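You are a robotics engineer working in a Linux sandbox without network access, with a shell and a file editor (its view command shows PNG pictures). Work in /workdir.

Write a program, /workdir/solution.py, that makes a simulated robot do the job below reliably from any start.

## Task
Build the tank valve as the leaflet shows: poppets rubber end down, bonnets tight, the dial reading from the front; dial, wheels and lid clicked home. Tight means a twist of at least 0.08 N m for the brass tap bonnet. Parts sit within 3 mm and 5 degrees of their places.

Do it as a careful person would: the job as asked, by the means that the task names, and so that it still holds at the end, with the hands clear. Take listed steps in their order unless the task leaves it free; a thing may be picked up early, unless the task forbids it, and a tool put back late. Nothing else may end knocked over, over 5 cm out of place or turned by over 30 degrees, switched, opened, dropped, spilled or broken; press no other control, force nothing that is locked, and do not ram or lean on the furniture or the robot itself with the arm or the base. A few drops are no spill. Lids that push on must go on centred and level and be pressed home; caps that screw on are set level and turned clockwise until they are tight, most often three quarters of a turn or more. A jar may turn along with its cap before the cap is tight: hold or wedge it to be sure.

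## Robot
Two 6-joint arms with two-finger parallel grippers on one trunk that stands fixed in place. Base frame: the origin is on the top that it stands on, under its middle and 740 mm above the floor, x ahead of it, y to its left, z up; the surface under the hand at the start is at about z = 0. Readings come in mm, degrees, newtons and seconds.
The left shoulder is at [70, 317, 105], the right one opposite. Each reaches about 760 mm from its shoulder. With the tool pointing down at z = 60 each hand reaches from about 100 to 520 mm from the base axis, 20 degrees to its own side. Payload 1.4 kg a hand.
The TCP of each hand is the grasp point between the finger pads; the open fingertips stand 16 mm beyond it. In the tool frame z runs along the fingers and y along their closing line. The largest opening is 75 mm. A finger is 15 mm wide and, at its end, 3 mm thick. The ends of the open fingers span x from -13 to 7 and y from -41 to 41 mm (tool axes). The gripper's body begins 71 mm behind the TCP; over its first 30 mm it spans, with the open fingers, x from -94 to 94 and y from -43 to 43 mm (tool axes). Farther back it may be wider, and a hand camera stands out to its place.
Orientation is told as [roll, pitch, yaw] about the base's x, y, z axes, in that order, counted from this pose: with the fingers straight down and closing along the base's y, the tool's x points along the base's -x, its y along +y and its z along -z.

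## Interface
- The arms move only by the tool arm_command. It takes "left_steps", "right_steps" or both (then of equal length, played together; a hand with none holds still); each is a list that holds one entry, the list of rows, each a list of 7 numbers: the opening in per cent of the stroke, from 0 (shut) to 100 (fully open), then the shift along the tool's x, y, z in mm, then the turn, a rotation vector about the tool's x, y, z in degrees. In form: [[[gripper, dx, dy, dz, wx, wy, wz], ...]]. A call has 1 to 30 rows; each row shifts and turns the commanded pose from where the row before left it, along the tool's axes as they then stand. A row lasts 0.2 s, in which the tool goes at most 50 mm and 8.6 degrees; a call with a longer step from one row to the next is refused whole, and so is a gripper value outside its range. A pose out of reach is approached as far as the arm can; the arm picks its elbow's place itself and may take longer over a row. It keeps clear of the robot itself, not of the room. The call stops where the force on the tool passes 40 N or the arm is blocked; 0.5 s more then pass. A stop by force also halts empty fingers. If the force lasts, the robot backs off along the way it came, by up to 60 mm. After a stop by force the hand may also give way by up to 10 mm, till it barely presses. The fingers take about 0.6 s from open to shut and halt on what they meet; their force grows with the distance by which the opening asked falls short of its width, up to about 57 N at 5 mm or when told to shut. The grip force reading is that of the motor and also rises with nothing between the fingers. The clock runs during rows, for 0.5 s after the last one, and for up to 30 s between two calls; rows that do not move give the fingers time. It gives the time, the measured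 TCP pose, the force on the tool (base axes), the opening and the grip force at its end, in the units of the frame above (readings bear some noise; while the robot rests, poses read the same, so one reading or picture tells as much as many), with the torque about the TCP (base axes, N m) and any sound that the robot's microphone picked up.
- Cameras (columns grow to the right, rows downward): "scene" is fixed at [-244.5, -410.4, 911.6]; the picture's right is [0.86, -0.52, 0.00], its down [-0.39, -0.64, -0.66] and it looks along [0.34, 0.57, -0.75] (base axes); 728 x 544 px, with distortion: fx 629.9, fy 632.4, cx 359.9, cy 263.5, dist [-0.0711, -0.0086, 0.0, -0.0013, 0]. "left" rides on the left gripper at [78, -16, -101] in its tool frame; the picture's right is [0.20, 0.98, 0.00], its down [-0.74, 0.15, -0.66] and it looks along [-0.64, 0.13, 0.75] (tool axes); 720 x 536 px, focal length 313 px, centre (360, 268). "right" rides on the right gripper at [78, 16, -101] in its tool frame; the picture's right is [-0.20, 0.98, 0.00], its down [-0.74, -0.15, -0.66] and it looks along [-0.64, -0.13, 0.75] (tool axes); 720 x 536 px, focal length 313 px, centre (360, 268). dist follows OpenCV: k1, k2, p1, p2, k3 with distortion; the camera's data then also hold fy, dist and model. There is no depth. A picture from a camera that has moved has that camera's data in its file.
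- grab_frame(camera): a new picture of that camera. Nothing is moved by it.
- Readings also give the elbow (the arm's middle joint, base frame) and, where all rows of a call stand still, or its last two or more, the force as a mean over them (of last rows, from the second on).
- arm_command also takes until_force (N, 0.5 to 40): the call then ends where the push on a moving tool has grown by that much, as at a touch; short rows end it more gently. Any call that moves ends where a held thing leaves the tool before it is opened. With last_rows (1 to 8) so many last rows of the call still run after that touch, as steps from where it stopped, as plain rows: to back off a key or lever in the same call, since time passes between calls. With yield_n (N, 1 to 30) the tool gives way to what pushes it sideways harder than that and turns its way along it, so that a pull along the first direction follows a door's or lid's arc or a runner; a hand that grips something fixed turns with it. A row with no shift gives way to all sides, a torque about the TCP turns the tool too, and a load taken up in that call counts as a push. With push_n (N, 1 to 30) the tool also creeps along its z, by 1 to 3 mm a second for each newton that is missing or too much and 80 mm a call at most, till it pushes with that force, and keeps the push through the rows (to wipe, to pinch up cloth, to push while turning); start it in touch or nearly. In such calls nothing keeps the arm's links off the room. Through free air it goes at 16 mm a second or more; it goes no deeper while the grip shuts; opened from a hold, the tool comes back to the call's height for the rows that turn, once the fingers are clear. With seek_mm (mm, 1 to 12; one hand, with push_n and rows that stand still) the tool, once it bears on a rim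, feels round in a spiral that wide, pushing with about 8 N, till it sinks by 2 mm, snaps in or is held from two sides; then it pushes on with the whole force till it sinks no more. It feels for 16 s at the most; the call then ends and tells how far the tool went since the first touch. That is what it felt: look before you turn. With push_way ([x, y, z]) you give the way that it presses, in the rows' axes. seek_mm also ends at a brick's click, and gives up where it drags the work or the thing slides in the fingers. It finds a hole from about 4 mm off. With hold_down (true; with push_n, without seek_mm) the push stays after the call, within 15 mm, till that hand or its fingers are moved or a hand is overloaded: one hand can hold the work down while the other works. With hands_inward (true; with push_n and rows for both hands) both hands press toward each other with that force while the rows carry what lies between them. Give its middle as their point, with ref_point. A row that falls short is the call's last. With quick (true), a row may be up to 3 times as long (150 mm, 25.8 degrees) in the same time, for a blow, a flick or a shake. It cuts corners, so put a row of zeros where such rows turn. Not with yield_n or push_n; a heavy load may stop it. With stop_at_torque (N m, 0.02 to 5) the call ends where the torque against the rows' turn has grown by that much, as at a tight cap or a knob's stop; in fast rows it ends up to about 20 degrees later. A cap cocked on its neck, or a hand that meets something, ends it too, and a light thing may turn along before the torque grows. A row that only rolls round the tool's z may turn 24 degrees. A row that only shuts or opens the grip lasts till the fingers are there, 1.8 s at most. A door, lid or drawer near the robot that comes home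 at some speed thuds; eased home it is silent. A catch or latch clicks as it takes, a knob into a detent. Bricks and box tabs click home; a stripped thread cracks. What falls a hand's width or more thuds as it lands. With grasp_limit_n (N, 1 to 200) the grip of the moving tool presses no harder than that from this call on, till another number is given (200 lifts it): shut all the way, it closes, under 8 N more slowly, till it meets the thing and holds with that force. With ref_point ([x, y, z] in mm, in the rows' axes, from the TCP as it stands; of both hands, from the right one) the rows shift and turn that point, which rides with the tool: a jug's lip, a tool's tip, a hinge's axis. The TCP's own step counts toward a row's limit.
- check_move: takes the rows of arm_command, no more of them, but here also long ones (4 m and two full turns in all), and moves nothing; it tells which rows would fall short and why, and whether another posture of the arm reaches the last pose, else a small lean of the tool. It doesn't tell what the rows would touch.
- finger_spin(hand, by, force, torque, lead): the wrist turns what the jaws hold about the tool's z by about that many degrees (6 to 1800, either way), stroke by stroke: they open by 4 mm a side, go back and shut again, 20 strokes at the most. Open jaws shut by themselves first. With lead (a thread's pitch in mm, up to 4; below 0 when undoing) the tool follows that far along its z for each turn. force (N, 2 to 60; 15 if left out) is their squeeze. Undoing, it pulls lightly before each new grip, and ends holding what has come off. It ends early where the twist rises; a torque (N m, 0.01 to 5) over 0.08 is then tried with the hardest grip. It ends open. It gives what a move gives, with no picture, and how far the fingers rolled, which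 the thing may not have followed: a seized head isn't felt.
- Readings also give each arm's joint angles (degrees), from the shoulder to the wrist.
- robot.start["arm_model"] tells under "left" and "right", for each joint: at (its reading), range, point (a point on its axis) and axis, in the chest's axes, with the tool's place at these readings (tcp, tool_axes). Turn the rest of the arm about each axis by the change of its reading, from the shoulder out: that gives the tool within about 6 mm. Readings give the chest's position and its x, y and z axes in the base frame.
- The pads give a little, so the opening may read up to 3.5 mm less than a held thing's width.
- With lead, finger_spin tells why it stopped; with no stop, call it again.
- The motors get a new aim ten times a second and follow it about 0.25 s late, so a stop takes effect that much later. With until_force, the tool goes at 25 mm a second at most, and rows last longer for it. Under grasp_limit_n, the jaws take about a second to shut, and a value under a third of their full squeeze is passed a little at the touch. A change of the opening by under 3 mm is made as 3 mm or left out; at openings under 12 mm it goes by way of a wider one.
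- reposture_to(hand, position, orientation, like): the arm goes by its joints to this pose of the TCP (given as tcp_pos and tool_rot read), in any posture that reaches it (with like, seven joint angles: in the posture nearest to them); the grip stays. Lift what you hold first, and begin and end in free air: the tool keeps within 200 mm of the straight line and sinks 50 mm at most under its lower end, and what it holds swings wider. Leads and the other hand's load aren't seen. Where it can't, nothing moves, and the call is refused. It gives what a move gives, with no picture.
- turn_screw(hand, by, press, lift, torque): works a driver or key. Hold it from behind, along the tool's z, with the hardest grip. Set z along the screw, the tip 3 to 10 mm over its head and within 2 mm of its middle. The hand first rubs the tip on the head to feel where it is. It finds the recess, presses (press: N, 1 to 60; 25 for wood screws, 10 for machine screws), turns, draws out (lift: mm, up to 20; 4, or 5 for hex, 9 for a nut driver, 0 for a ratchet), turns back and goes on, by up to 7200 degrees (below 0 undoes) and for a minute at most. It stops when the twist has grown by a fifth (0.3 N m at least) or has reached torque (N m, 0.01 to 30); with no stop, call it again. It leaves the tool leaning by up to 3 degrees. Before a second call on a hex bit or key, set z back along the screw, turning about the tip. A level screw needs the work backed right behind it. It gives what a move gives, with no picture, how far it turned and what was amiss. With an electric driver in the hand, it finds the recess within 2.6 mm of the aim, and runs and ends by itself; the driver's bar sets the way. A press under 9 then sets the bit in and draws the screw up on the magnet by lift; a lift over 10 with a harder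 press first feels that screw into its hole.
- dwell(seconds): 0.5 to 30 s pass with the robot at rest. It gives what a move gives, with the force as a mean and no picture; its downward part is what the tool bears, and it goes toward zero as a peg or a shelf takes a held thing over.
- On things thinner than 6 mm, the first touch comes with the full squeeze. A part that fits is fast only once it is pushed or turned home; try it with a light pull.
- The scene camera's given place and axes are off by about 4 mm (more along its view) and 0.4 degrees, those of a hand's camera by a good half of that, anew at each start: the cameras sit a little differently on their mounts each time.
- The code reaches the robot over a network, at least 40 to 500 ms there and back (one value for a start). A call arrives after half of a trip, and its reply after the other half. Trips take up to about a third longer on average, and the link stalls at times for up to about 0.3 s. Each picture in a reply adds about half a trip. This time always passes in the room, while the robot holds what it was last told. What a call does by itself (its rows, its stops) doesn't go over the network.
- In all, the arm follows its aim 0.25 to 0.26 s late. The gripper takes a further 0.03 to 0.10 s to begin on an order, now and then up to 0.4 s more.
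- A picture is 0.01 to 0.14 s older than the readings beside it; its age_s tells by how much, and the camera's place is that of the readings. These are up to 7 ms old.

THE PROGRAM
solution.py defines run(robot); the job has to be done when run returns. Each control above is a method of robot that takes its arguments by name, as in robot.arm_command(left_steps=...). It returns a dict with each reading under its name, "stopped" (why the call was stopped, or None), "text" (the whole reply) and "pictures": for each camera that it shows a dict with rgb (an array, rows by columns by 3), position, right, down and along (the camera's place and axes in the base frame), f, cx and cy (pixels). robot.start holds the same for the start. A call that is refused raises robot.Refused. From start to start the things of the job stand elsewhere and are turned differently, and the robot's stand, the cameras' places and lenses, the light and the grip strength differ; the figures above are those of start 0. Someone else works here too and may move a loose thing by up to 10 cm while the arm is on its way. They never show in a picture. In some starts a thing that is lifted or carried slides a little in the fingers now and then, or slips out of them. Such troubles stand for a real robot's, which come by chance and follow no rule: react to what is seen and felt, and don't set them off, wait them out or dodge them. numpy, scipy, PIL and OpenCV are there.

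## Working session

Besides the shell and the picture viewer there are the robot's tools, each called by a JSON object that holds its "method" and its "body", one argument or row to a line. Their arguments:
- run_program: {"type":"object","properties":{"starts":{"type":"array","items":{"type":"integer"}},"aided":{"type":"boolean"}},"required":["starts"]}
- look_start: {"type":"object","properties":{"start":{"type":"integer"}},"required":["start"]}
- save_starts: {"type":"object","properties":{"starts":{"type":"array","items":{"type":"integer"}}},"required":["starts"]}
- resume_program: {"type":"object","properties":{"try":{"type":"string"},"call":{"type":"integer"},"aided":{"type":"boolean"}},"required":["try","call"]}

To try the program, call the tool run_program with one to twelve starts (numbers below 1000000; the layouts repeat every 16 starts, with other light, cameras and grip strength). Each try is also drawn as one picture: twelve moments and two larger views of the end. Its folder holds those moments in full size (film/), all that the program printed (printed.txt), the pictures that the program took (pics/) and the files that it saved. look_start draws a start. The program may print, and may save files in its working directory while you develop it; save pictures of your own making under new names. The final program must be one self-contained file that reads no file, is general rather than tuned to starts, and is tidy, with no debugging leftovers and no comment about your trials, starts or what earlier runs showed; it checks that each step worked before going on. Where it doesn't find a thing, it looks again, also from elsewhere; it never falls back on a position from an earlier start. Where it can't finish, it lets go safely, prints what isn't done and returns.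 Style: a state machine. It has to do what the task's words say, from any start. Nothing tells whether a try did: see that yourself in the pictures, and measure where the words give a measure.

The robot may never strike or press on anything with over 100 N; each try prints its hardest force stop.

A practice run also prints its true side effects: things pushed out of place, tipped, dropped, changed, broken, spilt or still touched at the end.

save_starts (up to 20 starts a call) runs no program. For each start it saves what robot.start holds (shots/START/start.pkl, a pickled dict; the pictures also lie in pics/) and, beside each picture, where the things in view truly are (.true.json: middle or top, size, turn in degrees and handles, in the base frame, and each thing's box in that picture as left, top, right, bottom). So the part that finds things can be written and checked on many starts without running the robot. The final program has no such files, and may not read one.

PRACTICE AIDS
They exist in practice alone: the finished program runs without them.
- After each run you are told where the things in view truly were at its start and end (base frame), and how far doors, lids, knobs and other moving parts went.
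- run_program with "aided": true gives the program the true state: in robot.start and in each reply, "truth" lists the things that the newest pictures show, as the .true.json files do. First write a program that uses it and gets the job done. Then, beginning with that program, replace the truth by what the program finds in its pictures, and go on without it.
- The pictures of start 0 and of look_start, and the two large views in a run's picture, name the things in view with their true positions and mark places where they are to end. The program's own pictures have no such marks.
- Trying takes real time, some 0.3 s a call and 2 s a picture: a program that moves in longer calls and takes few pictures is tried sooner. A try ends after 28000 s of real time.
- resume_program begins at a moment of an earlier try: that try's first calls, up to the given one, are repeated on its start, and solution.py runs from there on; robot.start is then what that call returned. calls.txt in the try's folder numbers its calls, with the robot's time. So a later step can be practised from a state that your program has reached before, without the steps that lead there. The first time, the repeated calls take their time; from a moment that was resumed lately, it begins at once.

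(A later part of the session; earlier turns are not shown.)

```bash
cd /workdir; sed -n 900,1400p solution.py
```

```text
class Setback(Exception):
    """A step did not go as planned."""


@dataclass
class Load:
    thing: Thing
    grip: Grip
    pose: np.ndarray    # in the tool's frame
    taken: np.ndarray   # the same when it was taken
    width: float        # what the opening read then

    @property
    def pinch(self):
        return pose((0, 0, FINGERTIP - self.grip.bite))

    @property
    def slide(self):
        """How far it has shifted and turned at the pinch since it was taken."""
        step = to_step(inverse(self.pinch) @ self.pose @ inverse(self.taken) @ self.pinch)
        return norm(step[:3]), norm(step[3:])


class Arm:
    """Poses are true ones unless they are called readings. joints are what the motors tell."""

    def __init__(self, robot, name):
        self.robot, self.name = robot, name
        self.side = 1 if name == "right" else -1
        self.clicked = False    # whether something was heard to click home, and not to pop out again
        self.note(robot.start)
        self.opening = STROKE
        self.offsets, self.mount, self.stand = np.zeros(6), camera_mount(self.side), np.eye(4)
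        self.sightings = []     # of the valve: joints, the camera in the valve's frame, weights
        self.tcp_seen = None    # in the camera's frame
        self.load = None

    def note(self, reply):
        rotation = Rotation.from_euler("xyz", reply[self.name + "_tool_rot"], degrees=True)
        self.reading = pose(reply[self.name + "_tcp_pos"], rotation.as_matrix() @ DOWNWARD)
        self.joints = np.delete(np.array(reply[self.name + "_joint angles"], float), 2)
        finer = solve_joints(self.side, self.reading)[0]
        if np.abs(finer - self.joints).max() < 1:
            self.joints = finer
        self.width = float(reply[self.name + "_grip_width"])
        self.force = np.array(reply[self.name + "_contact_force"], float)
        for sound in re.findall(r"\b(snap|click|pop)s?\b", reply.get("text", "").partition("heard")[2]):
            self.clicked = sound != "pop"

    def frames(self, joints):
        joints = joints + self.offsets
        return [self.stand @ frame for frame in links(self.side, joints + sag(joints))]

    def joints_for(self, tools):
        joints = solve_joints(self.side, inverse(self.stand) @ np.asarray(tools))
        return joints - sag(joints) - self.offsets

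    @property
    def tool(self):
        return self.frames(self.joints)[-1][0]

    @property
    def camera(self):
        return self.tool @ self.mount

    @property
    def slipped(self):
        return self.width < self.load.width - max(2.0, 0.2 * self.load.width)

    def look(self):
        view = View(self.robot.grab_frame(camera=self.name)["pictures"][self.name], self.name)
        view.camera, view.joints = self.camera, self.joints
        if self.load:
            self.load.thing.pose = self.tool @ self.load.pose
        view.hand = [(gripper_shape(round(self.width)), inverse(self.mount), 1.5)]
        return view

    # Calibration ----------------------------------------------------------------------

    def find_fingers(self):
        """See where the camera sits on the hand, from the outline of the open fingers."""
        view, nominal = self.look(), camera_mount(self.side)
        view.camera, view.hand = nominal, []
        shape = finger_edges(self.side, self.width)
        depths = [pose(nominal[:3, 2] * depth) for depth in range(-9, 10, 2)]
        (_, start), = search_shape(view, shape, depths, level_shifts(6, 0.6) @ nominal[:3, :3].T, 1)
        fit = fit_shape(shape, start, [view], [5, 5, 5, .1, .1, .1], (4, 3, 2, 1.5))
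        if fit.quality > 0.55:
            self.tcp_seen = carry(inverse(nominal), fit.pose[:3, 3])
        return self.tcp_seen is not None

    def assume(self, errors, tilt):
        """Take on errors of the joints' zeros, the camera's mount and the foot. The foot's shift
        is told by the error that it leaves at the home pose, where the readings are about true."""
        self.offsets, self.mount = errors[:6], camera_mount(self.side) @ from_step(errors[6:12])
        self.stand = pose(rotation=turn(np.r_[tilt + errors[15:17], 0]))
        home = links(self.side, HOME)[-1][0, :3, 3] + errors[12:15]
        self.stand = shifted(self.stand, home - self.frames(HOME)[-1][0, :3, 3])

    def misses(self, valve):
        """What the arm's errors leave unexplained of all that its camera saw, in spreads."""
        found = [] if self.tcp_seen is None else (inverse(self.mount)[:3, 3] - self.tcp_seen) / 0.25
        if not self.sightings:
            return found
        joints, seen, weights = map(np.array, zip(*self.sightings))
        off = seen @ np.linalg.inv(self.frames(joints)[-1] @ self.mount) @ valve
        steps = np.c_[off[:, :3, 3], Rotation.from_matrix(off[:, :3, :3]).as_rotvec(degrees=True)]
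        return np.r_[found, np.einsum("nij,nj->ni", weights, steps).ravel()]

    # Moves ----------------------------------------------------------------------------

    def send(self, readings, **options):
        """Command the poses, one a row. Returns why the robot stopped early, if it did."""
        rows = [[100 * self.opening / STROKE] + to_step(inverse(before) @ after).round(3).tolist()
                for before, after in zip([self.reading] + readings, readings)]
        for part in np.array_split(rows, math.ceil(len(rows) / 30)):
            reply = self.robot.arm_command(**{self.name + "_steps": [part.tolist()]}, **options)
            self.note(reply)
            if reply["stopped"]:
                break
        if self.load and self.slipped:
            raise Setback(f"the {self.load.thing.kind.name} has slipped out of the fingers")
        return reply["stopped"]

    def follow(self, waypoints):
        """Go through rows of joint angles, evenly in between, and ease in and out."""
        path = joint_path([self.joints, *waypoints], 1.0)
        tools = links(self.side, path)[-1]
        turns = np.einsum("nij,nij->n", tools[1:, :3, :3], tools[:-1, :3, :3])
        effort = np.max([np.linalg.norm(np.diff(tools[:, :3, 3], axis=0), axis=1) / 40,
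                         np.degrees(np.arccos(np.clip((turns - 1) / 2, -1, 1))) / 7.5,
                         np.abs(np.diff(path[:, :3], axis=0)).max(axis=1) / 5], axis=0)
        effort = np.r_[0, np.cumsum(effort + 1e-6)] * (1.6 if self.load else 1.0)
        paces = np.r_[0.25, 0.5, 0.75, np.ones(max(0, math.ceil(effort[-1] - 3.6))), 0.8, 0.6, 0.4, 0.2, 0.1]
        marks = np.cumsum(paces) / paces.sum() * effort[-1]
        rows = np.stack([np.interp(marks, effort, column) for column in path.T], axis=1)
        return self.send(list(links(self.side, rows)[-1]))

    def reaches(self, tool):
        return joint_room(self.joints_for(tool))[0] > 0

    def glide(self, tool, pace=15.0, **options):
        """Go straight to a pose, by so many mm a row."""
        if not self.reaches(tool):
            raise Setback(f"the {self.name} arm cannot reach that pose")
        step = to_step(inverse(self.reading) @ links(self.side, self.joints_for(tool))[-1][0])
        count = max(1, math.ceil(max(norm(step[:3]) / pace, norm(step[3:]) / 5)))
        return self.send([self.reading @ from_step(step * k / count) for k in range(1, count + 1)],
                         **options)

    def settle(self, tool, point, within, tries=5):
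        """Correct the hand's pose until a point of it is where it would be with the tool at that pose."""
        for _ in range(tries):
            if norm((carry(tool, point) - carry(self.tool, point)) * (1, 1, 0.3)) < within:
                break
            self.glide(tool)

    def short_of(self, tool):
        """How far the fingertips are from where they would be with the tool at a pose."""
        return norm(carry(tool, UP * FINGERTIP) - carry(self.tool, UP * FINGERTIP))

    def lower(self):
        """Go straight down until the hand bears on something, as far as the arm reaches."""
        while self.reaches(raised(self.tool, -20)) and self.tool[2, 3] > 0:
            height = self.tool[2, 3]
            if self.glide(raised(self.tool, -20), 4, until_force=8) or self.tool[2, 3] > height - 5:
                break

    def rise(self, height, pace=8.0):
        """Go up, as far as the arm reaches."""
        while height > 3 and not self.reaches(withdrawn(self.tool, height)):
            height -= 3
        if height > 3:
            self.glide(withdrawn(self.tool, height), pace)

    def set_fingers(self, opening, **options):
        self.opening = float(np.clip(opening, 0, STROKE))
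        return self.send([self.reading] * 3, **options)

    def pause(self):
        """Wait until the arm has stopped swaying."""
        for _ in range(8):
            before = self.reading
            self.note(self.robot.dwell(seconds=0.5))
            if norm((self.reading - before)[:3, 3]) < 0.7:
                break

    def relax(self):
        """Give way to the force on the hand, so that it does not spring when it lets go."""
        for _ in range(3):
            if norm(self.force) > 6:
                self.glide(shifted(self.tool, self.force / 3), 3)

    def press(self, force):
        """Press straight down, harder and harder up to a force, until there is a click."""
        for push in force * np.array([0.45, 0.75, 1.0]):
            if not self.clicked:
                self.glide(raised(self.tool, -6 - 0.8 * push), 2.5, until_force=push)
                self.relax()

    def seek(self, width):
        """Feel round under the held part for the hole that it has missed."""
        self.send([self.reading] * 3, push_n=9, seek_mm=width, push_way=(-self.tool[2, :3]).round(3).tolist())
        self.relax()

    def swing(self, axis, angle, pitch=0.0, torque=None, pace=7.5):
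        """Turn the hand about the z of a frame, by so many degrees a row, along a thread with a pitch.
        Returns whether the twist rose to the torque."""
        angles = np.linspace(0, angle, math.ceil(abs(angle) / pace + 0.01) + 1)[1:]
        hand = inverse(axis) @ self.tool
        joints = self.joints_for([axis @ flat(0, 0, pitch * yaw / 360, yaw) @ hand for yaw in angles])
        if joint_room(joints).min() <= 0:
            raise Setback(f"the {self.name} arm cannot turn that far")
        stopped = self.send(list(links(self.side, joints)[-1]), **({"stop_at_torque": torque} if torque else {}))
        if stopped and "torque" not in stopped:
            raise Setback(f"the {self.name} hand was stopped as it turned ({stopped})")
        return bool(stopped)


class Calibration:
    """The errors of both arms and the valve's place, as all sights of the valve show them."""

    ARM_SPREAD = [1.5, 1.5, 1.5, 4, 3, 4, 2, 2, 4, .3, .3, .3, 1.5, 1.5, 1.5, .25, .25]
    SPREAD = np.array([12, 12, 1.5, 1, 1.2] + 2 * ARM_SPREAD)      # valve, tilt, arms

    def __init__(self, arms, valve):
        self.arms, self.valve, self.first_pose = arms, valve, valve.pose
        self.errors = np.zeros(len(self.SPREAD))

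    def misses(self, errors):
        self.valve.pose = self.first_pose @ flat(errors[0], errors[1], 0, errors[2])
        for arm, own in zip(self.arms, errors[5:].reshape(2, -1)):
            arm.assume(own, errors[3:5])
        return np.concatenate([errors / self.SPREAD] + [arm.misses(self.valve.pose) for arm in self.arms])

    def add(self, arm, view, fit):
        spread = np.linalg.inv(fit.information + 1e-4 * np.eye(6)) + np.diag([.2] * 3 + [.01] * 3)
        arm.sightings.append((view.joints, inverse(fit.pose) @ view.camera,
                              np.linalg.cholesky(np.linalg.inv(spread)).T))
        self.errors = least_squares(self.misses, self.errors, loss="soft_l1", f_scale=2.0,
                                    x_scale=self.SPREAD, ftol=1e-3).x
        self.misses(self.errors)


def joint_path(waypoints, spacing):
    """Rows of joint angles along straight legs, at most a spacing apart."""
    legs = [np.linspace(a, b, math.ceil(np.abs(b - a).max() / spacing) + 1)[1:]
            for a, b in zip(waypoints, waypoints[1:])]
    return np.vstack([waypoints[0], *legs, waypoints[-1]])


# --------------------------------------------------------------------------------------
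# What stands on the bench, and ways for the arms that keep clear of it.
# --------------------------------------------------------------------------------------

PARKED = np.array([0.0, -20, 58, 80, 90, 0])
LOOKOUT = np.array([25.0, -15, 90, 85, 90, 0])      # high over the bench, with the camera turned down to it
TALLEST_PART, SMALL_PART = 80.0, 45.0
BENCH_LOW, BENCH_HIGH = (-380.0, -770.0), (440.0, 680.0)    # from the valve; walls are behind and to the right
FAR = 60.0      # gaps wider than this are not told apart


def ball_gaps(balls, others):
    """For each row of balls, the least gap to the others (one set, or a set for each row)."""
    spans = np.linalg.norm(balls[:, :, None, :3] - others[..., None, :, :3], axis=-1)
    return (spans - balls[:, :, None, 3] - others[..., None, :, 3]).min(axis=(1, 2))


class Bench:
    def __init__(self, arms):
        self.arms = arms
        self.things = [Thing(STAND, np.eye(4), seated=True)]
        self.valve = None
        self.ground = []        # places where things have stood
        self.dice = np.random.default_rng(0)

    def find(self, kind, seated=False):
        return [thing for thing in self.things if thing.kind is kind and thing.seated == seated]

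    def missing(self):
        return [kind for kind, count in LOOSE_THINGS.items()
                if sum(thing.kind is kind for thing in self.things) < count]

    @property
    def unseen_height(self):
        """Up to here things may stand that are not known."""
        return TALLEST_PART if HOUSING in self.missing() else SMALL_PART

    def base(self, step):
        return self.find(step.base, seated=True)[0]

    def within(self, points):
        """Which points lie where loose things can be: on the bench, and not behind the leaflet."""
        places = carry(inverse(self.valve.pose), points)[..., :2]
        inside = ((places - 10 > BENCH_LOW) & (places + 10 < BENCH_HIGH)).all(axis=-1)
        for leaflet in self.find(LEAFLET, seated=True):
            x, y, _ = np.moveaxis(carry(inverse(leaflet.pose), points), -1, 0)
            inside &= (x < -95) | (np.abs(y) > 205)
        return inside

    def floor(self, points):
        """The height of the bench, or of the known things on it, under each point."""
        places = np.reshape(points, (-1, 3)) * (1, 1, 0)
        heights = np.zeros(len(places))
        for thing in self.things:
            if thing.kind not in (STAND, LEAFLET) and (thing.seated or thing.kind is BLOCK):
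                local, shape = inverse(thing.pose), thing.kind.shape
                near = np.flatnonzero(np.linalg.norm((places - thing.middle)[:, :2], axis=1) < shape.radius)
                for solid in shape.solids:
                    shares = solid.crossing(carry(local, places[near]), carry(local, thing.middle + UP * 1e5), 0.0)
                    heights[near] = np.maximum(heights[near], shares * 1e5)
        return heights.reshape(np.shape(points)[:-1])

    def carries(self, support, thing):
        """Whether a thing lies on the valve or the block, or against it."""
        gap = support.kind.shape.distance(carry(inverse(support.pose), thing.middle[None]))[0]
        firm = support.kind is BLOCK or support.seated and support.kind is not LEAFLET
        return firm and gap < thing.kind.shape.radius

    def gap(self, point):
        return self.gaps(np.r_[point, 0][None])

    def free_spots(self, thing):
        """Places with room for a thing, within the stretch of bench that things were seen on."""
        anchors = [self.valve.pose[:2, 3]] + [foot(arm.side)[:2, 3] for arm in self.arms]
        outline = ConvexHull(np.array(self.ground + anchors)).equations
        spots = np.array([(x, y, 20.0) for x in range(120, 520, 30) for y in range(-510, 511, 30)])
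        spots = spots[(spots[:, :2] @ outline[:, :2].T + outline[:, 2]).max(axis=1) < 0]
        room = np.min([other.kind.shape.distance(carry(inverse(other.pose), spots))
                       for other in self.things if other is not thing], axis=0)
        room -= thing.kind.shape.size[:2].max() / 2
        found = []
        for index in np.argsort(-room):
            if room[index] > 20 and all(norm(spots[index, :2] - spot) > 65 for spot in found):
                found.append(spots[index, :2])
        return found[:14]

    def gaps(self, balls, skip=()):
        """For each row of balls, the least gap to the things and to the walls."""
        centres, radii = balls[..., :3].reshape(-1, 3), balls[..., 3].ravel()
        gaps = np.full(len(centres), FAR)
        if self.valve:
            x, y, _ = carry(inverse(self.valve.pose), centres).T
            gaps = np.minimum(gaps, np.minimum(BENCH_HIGH[0] - x, y - BENCH_LOW[1]) - radii)
        for thing in self.things:
            if thing in skip:
                continue
            shape, local = thing.kind.shape, carry(inverse(thing.pose), centres)
            near = np.flatnonzero(shape.box_distance(local) - radii < np.minimum(gaps, FAR / 2))
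            if len(near):
                gaps[near] = np.minimum(gaps[near], shape.distance(local[near]) - radii[near])
        return gaps.reshape(balls.shape[:-1]).min(axis=-1)

    def room(self, arm, joints, width, skip=(), load=None, alone=False):
        """For each row of joint angles: the arm's gap to things, and its height over the bench.

        alone: reckon with the other arm parked, wherever it is now.
        """
        *body, tools = arm.frames(joints)
        hand = gripper_balls(arm.side, round(width))
        if load:
            skin, skip = carry(load.pose, load.thing.kind.shape.skin), [load.thing]
            hand = np.vstack([hand, np.c_[skin, np.ones(len(skin))]])
        hand = place_balls(tools, hand)
        body = [place_balls(frames, balls) for frames, balls in zip(body, LINK_BALLS)]
        moving = np.concatenate([hand] + body[1:], axis=1)
        coarse = moving[:, (moving[0, :, 3] > 7) | (np.arange(moving.shape[1]) % 5 == 0)]
        other = next(each for each in self.arms if each is not arm)
        *others, other_tool = other.frames(PARKED if alone else other.joints)
        other_hand = gripper_balls(other.side, round(other.width))
        standing = np.vstack([place_balls(f, balls)[0] for f, balls in zip(others, LINK_BALLS)]
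                             + [place_balls(other_tool, other_hand[other_hand[:, 3] > 12][::2])[0]])
        gaps = [self.gaps(moving, skip), ball_gaps(coarse, standing),
                ball_gaps(hand[:, hand[0, :, 3] > 7], body[0])]
        return np.min(gaps, axis=0), (moving[..., 2] - moving[..., 3]).min(axis=1)

    def risen(self, arm, joints, height):
        """Joint angles that lift the tool to a height, leaning outward as far as that takes."""
        tool = arm.frames(joints)[-1][0]
        if tool[2, 3] >= height:
            return joints
        outward = unit((tool[:3, 3] - foot(arm.side)[:3, 3]) * (1, 1, 0))
        options = arm.joints_for([
            pose(np.r_[tool[:2, 3], height] - outward * pull, turn(np.cross(outward, UP) * lean) @ tool[:3, :3])
            for lean in range(0, 70, 6) for pull in (0, 30, 70)])
        options = options[joint_room(options) > 3]
        return options[np.abs(options - joints).sum(axis=1).argmin()] if len(options) else joints

    def usual_routes(self, arm, goal):
        """Lists of waypoints to a goal: straight, by way of greater heights, and with the arm folded."""
        routes = [[goal]]
        for height in (120, 160, 210, 270):
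            first, last = self.risen(arm, arm.joints, height), self.risen(arm, goal, height)
            routes += [[first, goal], [last, goal], [first, last, goal]]
        for share in (0.3, 0.6, 1.0):
            fold = share * np.array([0, 1, 1, 1, 0.5, 0])
            routes.append([first, first + (PARKED - first) * fold, last + (PARKED - last) * fold, last, goal])
        return routes

    def detour(self, start, goal, free):
        """Waypoints round what is in the way, from random trees that grow from both ends till they meet."""
        trees = [[[start]], [[goal]]]
        lowest, highest = np.min([start, goal, PARKED], axis=0) - 15, np.max([start, goal, PARKED], axis=0) + 15
        for count in range(300):
            target = np.clip(self.dice.uniform(lowest - count / 4, highest + count / 4), JOINT_LOW + 8, JOINT_HIGH - 8)
            for tree in trees[::1 if count % 2 else -1]:
                chain = tree[np.abs([chain[-1] - target for chain in tree]).sum(axis=1).argmin()]
                path = joint_path([chain[-1], target], 2.5)
                clear = np.r_[free(path), False].argmin()
                target = target if clear == len(path) else path[int(0.8 * clear)]
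                tree.append(chain + [target])
            if clear == len(path):
                points, route = trees[0][-1] + trees[1][-1][::-1], [start]
                while route[-1] is not goal:
                    route.append(next((point for point in points[:0:-1]
                                       if free(joint_path([route[-1], point], 2.5)).all()), goal))
                return route[1:]
        return [goal]

    def lowered(self, arm, route, cost):
        """A route brought down as far as that pays, so that a part that slips does not fall far."""
        points = joint_path([arm.joints, *route], 10.0)[1:-1]
        least, indices = cost(points), np.arange(len(points) - 1)
        for (depth, spread), middle in itertools.product(((40, 3), (20, 3), (20, 2), (10, 1)), indices):
            depths = depth * np.maximum(1 - np.abs(indices - middle) / spread, 0)
            tools = shifted(arm.frames(points[:-1])[-1], -np.outer(depths, UP))
            lower = np.vstack([arm.joints_for(tools), points[-1]])
            if joint_room(lower[:-1][depths > 0]).min() > 5 and (price := cost(lower)) < least:
                points, least = lower, price
        return list(points)

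    def route(self, arm, goal):
        """Waypoints from where the arm is to the goal, with as much room as is to be had."""
        def room(path):
            gap, height = self.room(arm, path, max(arm.width, arm.opening), load=arm.load)
            return np.minimum(gap * (0.6 if arm.load else 1.0), height - self.unseen_height), height

        def cost(route):
            gap, height = room(joint_path([arm.joints, *route], 2.0))
            costs = height / 15 if arm.load else 20 * np.maximum(1 - height / TALLEST_PART, 0)
            costs += 35 * np.maximum(1 - gap / wanted, 0) ** 2 + 200 * np.maximum(1 - 3 * gap / wanted, 0)
            return route_length(arm.joints, route) + costs.sum() if gap.min() > least else math.inf

        wanted = 15 if len(arm.sightings) > 2 else 40
        least = min(wanted / 3, room(np.array([arm.joints, goal]))[0].min() - 1.5)
        best = min(self.usual_routes(arm, goal), key=cost)
        if cost(best) == math.inf:
            best = min((self.detour(arm.joints, goal, lambda path: room(path)[0] > least + margin)
                        for margin in (0.2, 0.2, 1.0)), key=cost)
        if cost(best) == math.inf:
            return None
        return self.lowered(arm, best, cost) if arm.load else best

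    def travel(self, arm, goal):
        def short_by():
            step = to_step(inverse(arm.tool) @ arm.frames(goal)[-1][0])
            return max(norm(step[:3]), 2 * norm(step[3:]))

        if joint_room(goal) <= 0:
            raise Setback(f"the {arm.name} arm cannot reach that pose")
        if short_by() < 5:
            return
        waypoints = self.route(arm, goal)
        if waypoints is None:
            raise Setback(f"there is no clear way for the {arm.name} arm")
        stopped = arm.follow(waypoints)
        arm.pause()
        if not stopped and 10 < short_by() < 40:
            stopped = arm.glide(arm.frames(goal)[-1][0], 5, until_force=12)
        if stopped or short_by() > 15:
            raise Setback(f"the {arm.name} arm did not arrive ({stopped})")

    def vantages(self, arm, target, distances, count=1500, room=25.0, alone=False):
        """Rows of joint angles from which the camera looks down on a point, past the fingers."""
        draw = functools.partial(self.dice.uniform, size=count)
        bearing = heading(target - foot(arm.side)[:3, 3])
        tools = (hinges(2, bearing + draw(-30, 30)) @ hinges(1, -draw(-15, 85))
                 @ hinges(0, draw(-40, 40)) @ hinges(2, draw(-115, 115)) @ pose(rotation=DOWNWARD))
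        rays = unit(np.c_[draw(-0.15, 0.15), draw(-0.5, -0.38), np.ones(count)])
        spots = carry(arm.mount, rays * draw(*distances)[:, None])
        tools[:, :3, 3] = target - np.einsum("nij,nj->ni", tools[:, :3, :3], spots)
        joints = arm.joints_for(tools)
        steep = unit((tools @ arm.mount)[:, :3, 3] - target)[:, 2] > 0.55
        joints = joints[steep & (joint_room(joints) > 6) & (joints[:, 2] > BENT_ELBOW)][:120]
        if not len(joints):
            return joints
        gap, height = self.room(arm, joints, max(arm.width, arm.opening), alone=alone)
        return joints[(gap > room) & (height > self.unseen_height + room)]


def route_length(start, waypoints):
    legs = np.abs(np.diff([start, *waypoints], axis=0)) * (1.3, 1.3, 1, 0.7, 0.7, 0.7)
    return float(np.linalg.norm(legs, axis=1).sum())


# --------------------------------------------------------------------------------------
# Finding things in pictures.
# --------------------------------------------------------------------------------------

GOOD_FIT, POOR_FIT = 0.68, 0.4
NO_FIT = Fit(np.eye(4), 0.0, 0, np.zeros((6, 6)))
```

```bash
cd /workdir; sed -n 1400,1880p solution.py
```

```text
NO_FIT = Fit(np.eye(4), 0.0, 0, np.zeros((6, 6)))


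def peaks(scores, count, apart_by):
    """The rows and columns of the highest values that lie some cells apart."""
    scores, found = scores.astype(np.float32), []
    for _ in range(count):
        row, column = np.unravel_index(scores.argmax(), scores.shape)
        found.append((row, column))
        cv2.circle(scores, (int(column), int(row)), apart_by, float(scores.min()), -1)
    return found


def best_fit(fits):
    return max(fits, key=lambda fit: fit.quality, default=NO_FIT)


def valve_guesses(view, shifts, keep, spread):
    """Likely poses of the valve: by its red tank first, then by its edges at some shifts from there."""
    cell = 8
    grid = np.stack(np.meshgrid(np.arange(-200, 900, cell), np.arange(-900, 900, cell), [35.0]), -1)[:, :, 0]
    pixels = view.project(grid)
    grey = np.median(view.image, axis=(0, 1))
    red, green, blue = np.moveaxis(np.log((view.sample(pixels) + 5) / (grey + 5)), -1, 0)
    redness = np.clip((red - green - 1.5 * np.abs(green - blue)) / 0.5, 0, 1) * view.inside(pixels)
    offsets = np.arange(-16, 17) * cell
    radius = np.hypot(*np.meshgrid(offsets, offsets))
    kernel = 1.0 * ((radius > 60) & (radius < 100)) - 0.7 * ((radius > 108) & (radius < 128))
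    for spot in peaks(cv2.filter2D(redness.astype(np.float32), -1, kernel), 2, 15):
        poses = [flat(*grid[spot][:2], 0, yaw) for yaw in range(0, 360, 10)]
        yield from (start for _, start in search_shape(view, VALVE.shape, poses, shifts, keep, spread))


def valve_in_scene(view):
    return best_fit(fit_shape(VALVE.shape, start, [view], (12, 12, 8, 1, 1, 6), (3, 2, 1.5), 2.0)
                    for start in valve_guesses(view, level_shifts(27, 3), 6, 1))


def valve_from_hand(view):
    """Find the valve with a camera that is still some degrees off. A corner of it is not enough."""
    fits = (see_valve(view, start) for start in valve_guesses(view, level_shifts(48, 4, range(-40, 41, 10)), 4, 2))
    return best_fit(fit for fit in fits if fit.points > 400 and fit.quality > 0.72)


def find_leaflet(view, valve):
    """The best fit of the leaflet, which stands behind the valve and faces it."""
    shifts = np.array([(x, y, 0) for x in range(-110, 111, 6) for y in range(-300, 301, 6)], float)
    poses = [valve @ flat(290, 0, 0, yaw) for yaw in np.arange(-40, 41, 2.5)]
    found = search_shape(view, LEAFLET.shape, poses, shifts @ valve[:3, :3].T, keep=4)
    return best_fit(fit_shape(LEAFLET.shape, start, [view], (10, 10, 4, 0.7, 0.7, 3), (5, 3, 2)) for _, start in found)


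def see_valve(view, expected):
    """Fit the valve near where it is expected; if need be, search widely around there."""
    leeway = (20, 20, 20, 6, 6, 6)
    fit = fit_shape(VALVE.shape, expected, [view], leeway, (6, 4, 3, 2, 1.5))
    if fit.quality < 0.65:
        middle = carry(expected, (0, 0, 55))
        ray = middle - view.camera[:3, 3]
        poses = [pose(middle, turn(unit(ray) * roll)) @ pose(-middle) @ expected for roll in range(-9, 10, 3)]
        across = np.linalg.svd(ray[None])[2][[1, 2, 0]]
        shifts = level_shifts(0.2, 0.009, (-0.08, -0.04, 0, 0.04, 0.08)) @ across * norm(ray)
        for _, start in search_shape(view, VALVE.shape, poses, shifts, keep=3, spread=3):
            fit = best_fit([fit, fit_shape(VALVE.shape, start, [view], leeway, (8, 6, 4, 3, 2, 1.5))])
    return fit


def faced(kind, view, seen):
    """A seen pose; a dial's is turned so that its x points to the top of its scale, if that shows."""
    if kind is not DIAL or seen[2, 2] < 0.8:
        return seen
    angles = np.arange(-180, 180, 2.0)
    points = carry(inverse(view.camera) @ seen, ring(11.5, 14.9, corners=len(angles), phase=-180))
    shown = view.shows(points)
    if shown.mean() < 0.6:
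        return seen
    colours = view.sample(view.pixels(points)[:, None])[:, 0]
    tint = np.log(colours[:, 0] + 10) - np.log(colours[:, 1] + 10)
    turns = np.arange(-180, 180, 0.5)
    at = wrap(angles[shown] - turns[:, None])
    scales = np.interp(at, (-92, -86, 51, 57, 86, 92), (0, -0.6, -0.6, 1, 1, 0))
    matches = unit(scales - scales.mean(axis=1, keepdims=True)) @ unit(tint[shown] - tint[shown].mean())
    return seen @ flat(0, 0, 0, turns[matches.argmax()]) if matches.max() > 0.8 else seen


def at_rest(kind, seen):
    """The pose near a seen one in which a thing stands or lies level, or None if it leans."""
    rest, seen = max(itertools.product(kind.rests, seen @ kind.turns),
                     key=lambda pair: round(pair[0][2, :3] @ pair[1][2, :3], 6))
    if angle_between(rest[2, :3], seen[2, :3]) > 11:
        return None
    level = flat(0, 0, 0, yaw_of(seen @ inverse(rest))) @ rest
    shift = carry(seen, kind.shape.middle) - carry(level, kind.shape.middle)
    return shifted(level, shift * (1, 1, abs(shift[2]) > 5))


def nearest_turn(kind, seen, expected):
    """Of the poses that look like the seen one, that which is turned most like the expected one."""
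    turns = np.vstack([kind.turns, kind.turns @ kind.end_over_end]) if kind is POPPET else kind.turns
    seen = max(seen @ turns, key=lambda each: np.sum(each[:3, :3] * expected[:3, :3]))
    return seen if kind.period else seen @ flat(0, 0, 0, yaw_of(inverse(seen) @ expected))


class Eyes:
    """Fits things to pictures, minding what else is known to stand in the way."""

    def __init__(self, bench):
        self.bench = bench

    def screen(self, view, thing):
        def cone(each):
            return math.degrees(math.asin(min(1, (each.kind.shape.radius + 10) / norm(each.middle - eye))))

        eye, to_camera = view.camera[:3, 3], inverse(view.camera)
        view.screens = [(other.kind.shape, to_camera @ other.pose, 0.8) for other in self.bench.things
                        if other is not thing
                        and angle_between(other.middle - eye, thing.middle - eye) < cone(other) + cone(thing)]

    def fit(self, thing, views, start, slack, expected=None):
        for view in views:
            self.screen(view, thing)
        shape = thing.kind.shape
        return fit_shape(shape, start, views, slack, (5, 3, 2, 1.5), 2.0 if shape.radius < 40 else 3.0, expected)

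    def fit_resting(self, thing, views, start, leaning=False):
        """Fit a thing that rests on something level, or that leans anyhow."""
        middle = inverse(start) @ pose(carry(start, thing.kind.shape.middle))
        spin = 0.1 if thing.kind.period == 0 and abs(start[2, 2]) > 0.99 else 6
        spreads = (3, 3, 3, 6, 6, 6) if leaning else (3, 3, 1, 0.4, 0.4, spin)
        return self.fit(thing, views, start, slack_about(middle, spreads))

    def fit_base(self, thing, view):
        """Fit what a part goes into. Edges that lie close together are easily mistaken for one
        another, so the fit is begun from all sides."""
        slack = slack_about(pose((0, 0, 70)), (2, 2, 2, 0.4, 0.4, 0.6))
        fit = self.fit(thing, [view], thing.pose, slack)
        if fit.quality < 0.85:
            other = best_fit(self.fit(thing, [view], shifted(thing.pose, shift), slack, thing.pose)
                             for shift in level_shifts(3, 2, (0, 2)))
            fit = other if other.quality > fit.quality + 0.05 else fit
        return fit

    def fit_seated(self, thing, view):
        """Fit a part where it was put in, unless it is seen clearly better higher up, lower down or aside."""
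        kind, leeway = thing.kind, (0.7, 0.7, 3, 2, 2, 4)
        turns = [thing.pose @ flat(0, 0, 0, yaw) for yaw in (range(0, kind.period, 6) if 0 < kind.period < 90 else [0])]
        self.screen(view, thing)
        best = (-1.0, None)
        for shifts, odds in ((np.outer(range(-2, 3), UP), 1.0), (np.outer(range(-6, 25), UP), 0.9),
                             (level_shifts(9, 1.5, (0, 2, 4, 6)), 0.87)):
            for _, start in search_shape(view, kind.shape, turns, shifts, keep=2):
                fit = self.fit(thing, [view], start, leeway)
                best = max(best, (odds * fit.quality, fit), key=lambda each: each[0])
        return best[1] or Fit(thing.pose, 0.0, 0, np.zeros((6, 6)))

    def fit_load(self, arm, view, aside):
        """Fit the held thing. It may have slid up or down and tilted about the pinch, and may be a
        little aside of where it was taken. One camera tells next to nothing of its distance."""
        load, tool = arm.load, arm.tool
        thing, expected, pinch = load.thing, tool @ load.taken, tool @ load.pinch
        sight, plumb = (pinch @ pose(rotation=rot_y(heading((way @ tool[:3, :3])[::-2])))
                        for way in (pinch[:3, 3] - view.camera[:3, 3], -UP))
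        slack = (slack_about(inverse(expected) @ sight, (aside, 0.5, 0.25, 0.7, 1, 0.7))
                 + slack_about(inverse(expected) @ plumb, (0, 0, 1.5, 0, 3, 0.5)))
        fit = self.fit(thing, [view], thing.pose, slack, expected)
        if fit.quality < GOOD_FIT:
            slides = np.array([x * sight[:3, 0] + z * plumb[:3, 2] for x in range(-2, 3) for z in range(-8, 9)])
            poses = [pinch @ pose(rotation=rot_y(tilt)) @ inverse(pinch) @ expected for tilt in range(-16, 17, 4)]
            for _, start in search_shape(view, thing.kind.shape, poses, slides):
                other = self.fit(thing, [view], start, slack, expected)
                fit = other if other.quality > fit.quality + 0.05 else fit
        return fit


# --------------------------------------------------------------------------------------
# Telling loose things by their paint and their outline.
# --------------------------------------------------------------------------------------

# The least and the most of three tones: brightness, red over green, and green over blue,
# as logarithms, and less those of the bench.
PAINTS = {
    "bench": ((-0.35, -0.04, -0.05), (0.25, 0.06, 0.08)),
    "black": ((-9, -0.08, -0.1), (-0.35, 0.08, 0.08)),
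    "white": ((0.3, -0.15, -0.1), (9, 0.12, 0.15)),
    "steel": ((-9, -0.05, -0.05), (9, 0.09, 0.11)),
    "mirror": ((-9, -0.05, -0.05), (9, 0.3, 0.4)),
    "brown": ((-9, 0.15, 0.12), (0.2, 0.32, 0.33)),
    "brass": ((-9, 0.11, 0.28), (9, 0.35, 0.8)),
    "gleam": ((-0.3, -0.05, 0.16), (9, 0.35, 0.8)),
    "yellow": ((-9, 0.12, 0.8), (9, 0.42, 9)),
    "red": ((-9, 0.55, -0.1), (9, 9, 0.3)),
    "green": ((-9, -9, 0), (9, -0.3, 0.6))}
COARSEST = 2.1                          # mm a pixel; beyond this a picture tells nothing
SURE, LIKELY, GONE = 0.53, 0.36, 0.27   # scores: a thing is there; worth another look; not there
MOST_DOUBT = 4.5
CELL = 4
CELLS = np.stack(np.meshgrid(np.arange(-20, 880, CELL), np.arange(-900, 901, CELL), [0.0]), -1)[:, :, 0]


@dataclass(eq=False)
class Lead:
    """What may be a missing thing."""
    thing: Thing
    score: float
    view: View
    points: int = 0     # on its outline

    @property
    def rank(self):
        """Of two readings of one blot, the better is that which explains more edges."""
        return self.score * self.points ** 0.3


def painted(tones, paint):
    """How well tones agree with a paint, from 0 to 1."""
    low, high = np.array(PAINTS[paint], np.float32)
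    share = np.clip(1 - (np.maximum(low - tones, tones - high) / (0.25, 0.08, 0.14)).max(axis=-1), 0, 1)
    return share * np.clip(np.abs(tones[..., 0]) / 0.2, 0, 1) if paint == "steel" else share


def shrunk(mask, cells):
    return cv2.erode(mask.astype(np.uint8), np.ones((2 * cells + 1,) * 2))


def doubt_from(eye, points):
    """How far off the place of a thing on the bench may be when it is seen from the eye."""
    return np.sum((points - eye) ** 2, axis=-1) / np.maximum(eye[2] - points[..., 2], 20) / 200


class Spotter:
    def __init__(self, bench, eyes):
        self.bench, self.eyes = bench, eyes
        self.upset = {BONNET}       # kinds that are looked for in every way that they can lie
        self.fallen = set()         # and those that may also lie on other things, or lean on them
        self.leads = []
        self.misgrips = []          # places where the fingers closed on nothing
        self.casts = {}             # for each camera, the tones that the bench has had in its pictures

    def open_sight(self, view, points):
        """Which points are near enough, and are hidden by no known thing."""
        to_camera = inverse(view.camera)
        view.screens = [(thing.kind.shape, to_camera @ thing.pose, 3.0) for thing in self.bench.things]
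        local = carry(to_camera, points)
        shown = self.bench.within(points) & (np.linalg.norm(local, axis=-1) < COARSEST * view.focal[0])
        shown[shown] = view.shows(local[shown])
        return shown

    def tones(self, view):
        """A picture's tones less those of the bare bench, which takes out the light and the camera's cast."""
        if view.tones is None:
            red, green, blue = np.moveaxis(np.log(view.image + 10), 2, 0)
            tones, size = np.dstack([(red + green + blue) / 3, red - green, green - blue]), red.shape[::-1]
            pixels = np.stack(np.meshgrid(np.arange(4, size[0], 8), np.arange(4, size[1], 8)), axis=-1)
            coarse = cv2.resize(tones, pixels.shape[1::-1], interpolation=cv2.INTER_AREA)
            bare = self.open_sight(view, view.on_level(pixels, 0).reshape(coarse.shape))
            casts = self.casts.setdefault(view.source, [])
            if bare.sum() > 50:
                casts.append(np.median(coarse[bare], axis=0))
            usual = np.median(casts or coarse.reshape(-1, 3), axis=0)
            bare &= np.abs(coarse - usual)[..., 1:].max(axis=2) < 0.13
            if bare.sum() > 50:
                usual = np.median(coarse[bare], axis=0)
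            levels = (np.where(bare, coarse[..., 0], usual[0]) * 45).astype(np.uint8)
            tones[..., 0] -= cv2.resize(cv2.GaussianBlur(cv2.medianBlur(levels, 21) / 45, (0, 0), 2), size)
            tones[..., 1:] -= usual[1:]
            view.tones = tones
        return view.tones

    def patches(self, view, kind):
        """Spots where the picture has a blot of a kind's paint, or a knot of edges on a plain ground."""
        def blots(cue, points, weights, count):
            radius = (19 if kind is LID else max(8, min(kind.shape.size[:2]) / 2)) / CELL
            fine, coarse = (cv2.GaussianBlur(cue, (0, 0), spread * radius + 0.5) for spread in (0.6, 2.0))
            scores = weights * (fine - coarse)
            return [points[spot] for spot in peaks(scores, count, round(2.5 * radius) + 3) if scores[spot] > 0.12]

        cells = CELLS + UP * self.bench.floor(CELLS)[..., None] * (kind in self.fallen)
        shown, edges = self.open_sight(view, cells + UP * 12), edge_maps(view, 2).max(axis=0)
        points = cells + UP * min(0.65 * kind.shape.size[2], 12 if kind is POPPET else np.inf)
        pixels = view.project(points)
        paint = painted(view.sample(pixels, self.tones(view)), "mirror" if kind is POPPET else kind.paint)
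        if kind is POPPET:
            spots = blots(view.sample(pixels, edges), points, cv2.blur(paint, (3, 3)) * shrunk(shown, 1), 6)
        else:
            spots = blots(paint * shown, points, shown, 5 if kind in self.fallen else 3)
        tank = shrunk(shown & (np.abs(cells[..., 2] - TANK_TOP) < 4), 2)
        return spots + blots(view.sample(view.project(cells + UP * 3), edges) * tank, cells + UP * 3, tank, 3)

    def likeness(self, thing, view):
        """How much of a thing is in sight, and how well the picture has its paints and bare bench round it."""
        shape, placed = thing.kind.shape, inverse(view.camera) @ thing.pose
        tones, eye = self.tones(view), inverse(placed)[:3, 3]
        if carry(placed, shape.corners)[:, 2].min() < 20:
            return 0.0, 0.0
        self.eyes.screen(view, thing)
        corners = view.pixels(carry(placed, shape.middle + (shape.corners - shape.middle) * 1.5))
        pixels = np.stack(np.meshgrid(*np.linspace(corners.min(0), corners.max(0), 50).T), -1).reshape(-1, 2)
        behind = eye + unit(view.rays(pixels)) @ thing.pose[:3, :3] * (norm(eye - shape.middle) + shape.radius)
        solids = [solid for solid in shape.solids if solid.paint != "clear"]
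        shares = np.array([solid.crossing(behind, eye, 0.0) for solid in solids])
        paints = np.array([solid.paint or thing.kind.paint for solid in solids])[shares.argmax(axis=0)]
        shares = shares.max(axis=0)
        shown = view.shows(carry(placed, behind + (eye - behind) * shares[:, None]))
        inside, around = shown & (shares > 0), shown & shape.hides(behind, eye, 6.0) & ~shape.hides(behind, eye, 2.0)
        eye, ground, taken = view.camera[:3, 3], view.on_level(pixels, 0), np.zeros(len(pixels), bool)
        for other in self.bench.things:
            if other is not thing and other.kind is not STAND:
                local = inverse(other.pose)
                covered = other.kind.shape.hides(carry(local, ground), carry(local, eye), 3.0)
                if self.bench.carries(other, thing):
                    around &= ~covered
                else:
                    taken |= covered
        if not inside.any():
            return 0.0, 0.0
        tones = view.sample(pixels[None], tones)[0]
        groups = [painted(tones[inside & (paints == paint)], paint) for paint in sorted(set(paints[inside]))]
        within = math.exp(np.average([math.log(0.03 + 0.97 * group.mean()) for group in groups],
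                                     weights=[math.sqrt(len(group)) for group in groups]))
        bare = (painted(tones[around], "bench").sum() + 4) / (around.sum() + 5)
        return inside.sum() / np.sum(shares > 0), math.sqrt(within * bare) * (1 - 0.5 * taken[inside].mean())

    def score(self, thing, view, fit):
        in_sight, likeness = self.likeness(thing, view)
        return fit.quality * likeness * min(1, in_sight / 0.5) * fit.points / (fit.points + 10)

    def blackness(self, view, placed):
        """How surely the poppet's rubber end is where a pose has it; below zero if that end is seen to be bare."""
        toward = unit(carry(inverse(placed), view.camera[:3, 3]))
        end_on = toward[2] < -0.3
        end = ring(2.5, 0.5) if end_on else ring(5.9, 1.2)[ring(1, 0) @ toward > 0.5]
        end = end[view.shows(carry(inverse(view.camera) @ placed, end))]
        if len(end) < 4:
            return 0.0
        slid = carry(placed, end + np.linspace(-1.5, 1.5, 1 if end_on else 5)[:, None, None] * UP * (not end_on))
        black = -0.75 - np.median(view.sample(view.project(slid), self.tones(view))[..., 0], axis=1).min()
        return black if end_on else max(black, 0.0)

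    def marked(self, thing, view, seen):
        """A seen pose, turned as the marks on the thing tell: the dial's scale, and the poppet's black end."""
        self.eyes.screen(view, thing)
        if thing.kind is POPPET:
            other = seen @ POPPET.end_over_end
            return other if self.blackness(view, other) > self.blackness(view, seen) + 0.1 + 0.2 * seen[2, 2] else seen
        return faced(thing.kind, view, seen)

    def ways_to_lie(self, kind, eye, spot):
        """Groups of poses that a thing may have at a spot, each with its odds. The last may be leaning ones."""
        groups, shape, fallen = [(kind.rests[:1], 1.0)], kind.shape, kind in self.fallen
        if kind in self.upset:
            groups += [([rest], 1.0 if fallen else 0.93) for rest in kind.rests[1:]]
        if fallen and self.bench.gap(spot) < shape.radius < 40 and doubt_from(eye, spot) < 2.5:
            groups.append(([lying(shape, rot_y(tilt) @ rot_z(spin)) for tilt in np.arange(22.5, 180, 22.5)
                            for spin in np.arange(0, kind.period or 30, 30)], 0.85))
        return groups

    def identify(self, kind, view, spot, reach, floor):
        """The thing of a kind near a spot that suits the picture best."""
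        eye, shape, best = view.camera[:3, 3], kind.shape, Lead(None, 0.0, view)
        shifts = level_shifts(reach, max(2 * norm(spot - eye) / view.focal[0], reach / 16))
        for rests, odds in self.ways_to_lie(kind, eye, spot):
            leaning, poses = len(rests) > 1, []
            for rest in rests if odds > best.score + 0.3 * leaning else ():
                middle = carry(rest, shape.middle)
                place = eye + (spot - eye) * (floor + middle[2] - eye[2]) / (spot[2] - eye[2])
                period = kind.period if abs(rest[2, 2]) > 0.99 else 360
                pace = 22.5 if leaning else min(15, 400 / shape.radius, period / 4)
                turns = np.arange(0, period, pace) if period else [0]
                poses += [flat(*place, yaw) @ pose(-middle) @ rest for yaw in turns]
            self.eyes.screen(view, Thing(kind, pose(spot - shape.middle)))
            for promise, start in search_shape(view, shape, poses, shifts, keep=8 if leaning else 3):
                if (promise + 0.25) * odds > max(best.score, 0.55):
                    thing = Thing(kind, start, doubt=doubt_from(eye, spot))
                    fit = self.eyes.fit_resting(thing, [view], start, leaning)
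                    thing.pose = self.marked(thing, view, fit.pose)
                    if self.bench.gap(thing.middle) > 1:
                        lead = Lead(thing, odds * self.score(thing, view, fit), view, fit.points)
                        best = lead if lead.rank > best.rank else best
        return best

    def candidates(self, view, kind):
        """The things of a kind that the picture may show."""
        spots = [(spot, 11 + 0.45 * kind.shape.radius) for spot in self.patches(view, kind)]
        spots += [(lead.thing.middle, 6 + 2 * lead.thing.doubt) for lead in self.leads
                  if lead.thing.kind is kind and self.open_sight(view, lead.thing.middle[None])[0]]
        found = [self.identify(kind, view, spot, reach, self.bench.floor(spot) * (kind in self.fallen))
                 for spot, reach in spots]
        for block in self.bench.find(BLOCK) if kind is POPPET else ():
            for x in POPPET_HOLES:
                spot = carry(block.pose, UP * POPPET_HOLE_FLOOR + kind.shape.middle + (x, 0, 0))
                found.append(self.identify(kind, view, spot, 5, POPPET_HOLE_FLOOR))
                found[-1].score *= 1.3      # little of it shows there, but it is a likely place
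        return sorted((lead for lead in found if lead.score > LIKELY
                       and sum(norm(place - lead.thing.middle) < 12 for place in self.misgrips) < 2),
                      key=lambda lead: -lead.score)

    def agreed(self, first, second):
        """The thing that two leads stand for if they show the same from two sides, or else None."""
        eyes = np.array([lead.view.camera[:3, 3] for lead in (first, second)])
        middles = np.array([lead.thing.middle for lead in (first, second)])
        rays, doubt = unit(middles - eyes), min(first.thing.doubt, second.thing.doubt)
        depths = np.linalg.lstsq(rays.T * (1, -1), middles[1] - middles[0], rcond=None)[0]
        ends = middles + rays * depths[:, None]
        if (first.thing.kind is not second.thing.kind or angle_between(*rays) < 20 or doubt > MOST_DOUBT
                or np.abs(depths).max() > 25 or norm(ends[0] - ends[1]) > 2 + first.thing.doubt + second.thing.doubt):
            return None
        options = []
        for lead in (first, second):
            thing = Thing(lead.thing.kind, shifted(lead.thing.pose, ends.mean(axis=0) - lead.thing.middle), doubt=doubt)
            thing.pose = self.eyes.fit_resting(thing, [first.view, second.view], thing.pose, True).pose
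            for each in (thing, lead.thing):
                scores = [self.rescore(each, view).score for view in (first.view, second.view)]
                leaning = at_rest(each.kind, each.pose) is None
                options.append((min(sum(scores), 3 * min(scores)) - 0.06 * leaning, each))
        score, thing = max(options, key=lambda option: option[0])
        return thing if score > 2 * LIKELY + 0.15 else None

    def rescore(self, thing, view):
        """Fit a thing to a picture from its present pose."""
        fit = self.eyes.fit_resting(thing, [view], thing.pose, at_rest(thing.kind, thing.pose) is None)
        seen = Thing(thing.kind, self.marked(thing, view, fit.pose), doubt=doubt_from(view.camera[:3, 3], thing.middle))
        return Lead(seen, self.score(seen, view, fit), view, fit.points)

    def discover(self, view):
        """Add the missing things that the picture shows well, or that it bears out. Returns new leads."""
        new = []
        for kind in self.bench.missing():
            for lead in self.candidates(view, kind):
                thing = lead.thing
                if kind not in self.bench.missing() or self.bench.gap(thing.middle) < 1:
                    continue
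                plain = kind.lowest(thing.pose) < 13 and at_rest(kind, thing.pose) is not None
                if not (plain and lead.score > SURE and thing.doubt < MOST_DOUBT):
                    thing = next(filter(None, (self.agreed(old, lead) for old in self.leads)), None)
                if thing:
                    thing.pose = first_of(at_rest(kind, thing.pose), thing.pose)
                    self.bench.things.append(thing)
                    self.bench.ground.append(thing.pose[:2, 3])
                elif all(norm(other.thing.middle - lead.thing.middle) > 8 for other in new):
                    new.append(lead)
        self.leads = [lead for lead in self.leads + new
                      if lead.thing.kind in self.bench.missing() and self.bench.gap(lead.thing.middle) > 1][-16:]
        view.maps.clear()
        return new

    def confirm(self, thing, view):
        """Look for a thing round where it was last seen. Take its pose, or strike it off if it is gone."""
        self.bench.things.remove(thing)
        kind, floor = thing.kind, thing.kind.lowest(thing.pose)
        same = self.rescore(thing, view)
        reach = 8 + 3 * thing.doubt + 0.3 * kind.shape.radius
        other = self.identify(kind, view, thing.middle, reach, floor * (floor > 5))
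        best = same if same.rank > 0.93 * other.rank else other
        if best.score < GONE:
            return False
        thing.pose = self.marked(thing, view, nearest_turn(kind, best.thing.pose, thing.pose))
        thing.doubt = best.thing.doubt
        self.bench.things.append(thing)
        return True

    def review(self, view, skip=None):
        """Bring up to date the loose things that the picture shows well. Returns those that are gone."""
        gone = []
        for thing in [thing for thing in self.bench.things if not thing.seated and thing is not skip]:
            doubt = doubt_from(view.camera[:3, 3], thing.middle)
            in_sight, likeness = self.likeness(thing, view) if doubt < 3 else (0, 0)
            if in_sight > 0.85 and (doubt < 0.6 * thing.doubt or likeness < 0.5):
                if self.confirm(thing, view):
                    thing.pose = first_of(at_rest(thing.kind, thing.pose), thing.pose)
                else:
                    gone.append(thing)
        return gone


# --------------------------------------------------------------------------------------
# Choosing the arm and the grip for a part, and a stop on the bench where one grip won't do.
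# --------------------------------------------------------------------------------------

LIFT = 45.0         # a part is taken from this far above, and lifted as far
PLAY = 22.0         # by so much the fingers stand wider than a part before they take it
LET_GO = 9.0        # and by so much when they let go of it, or where there is no room for more
```

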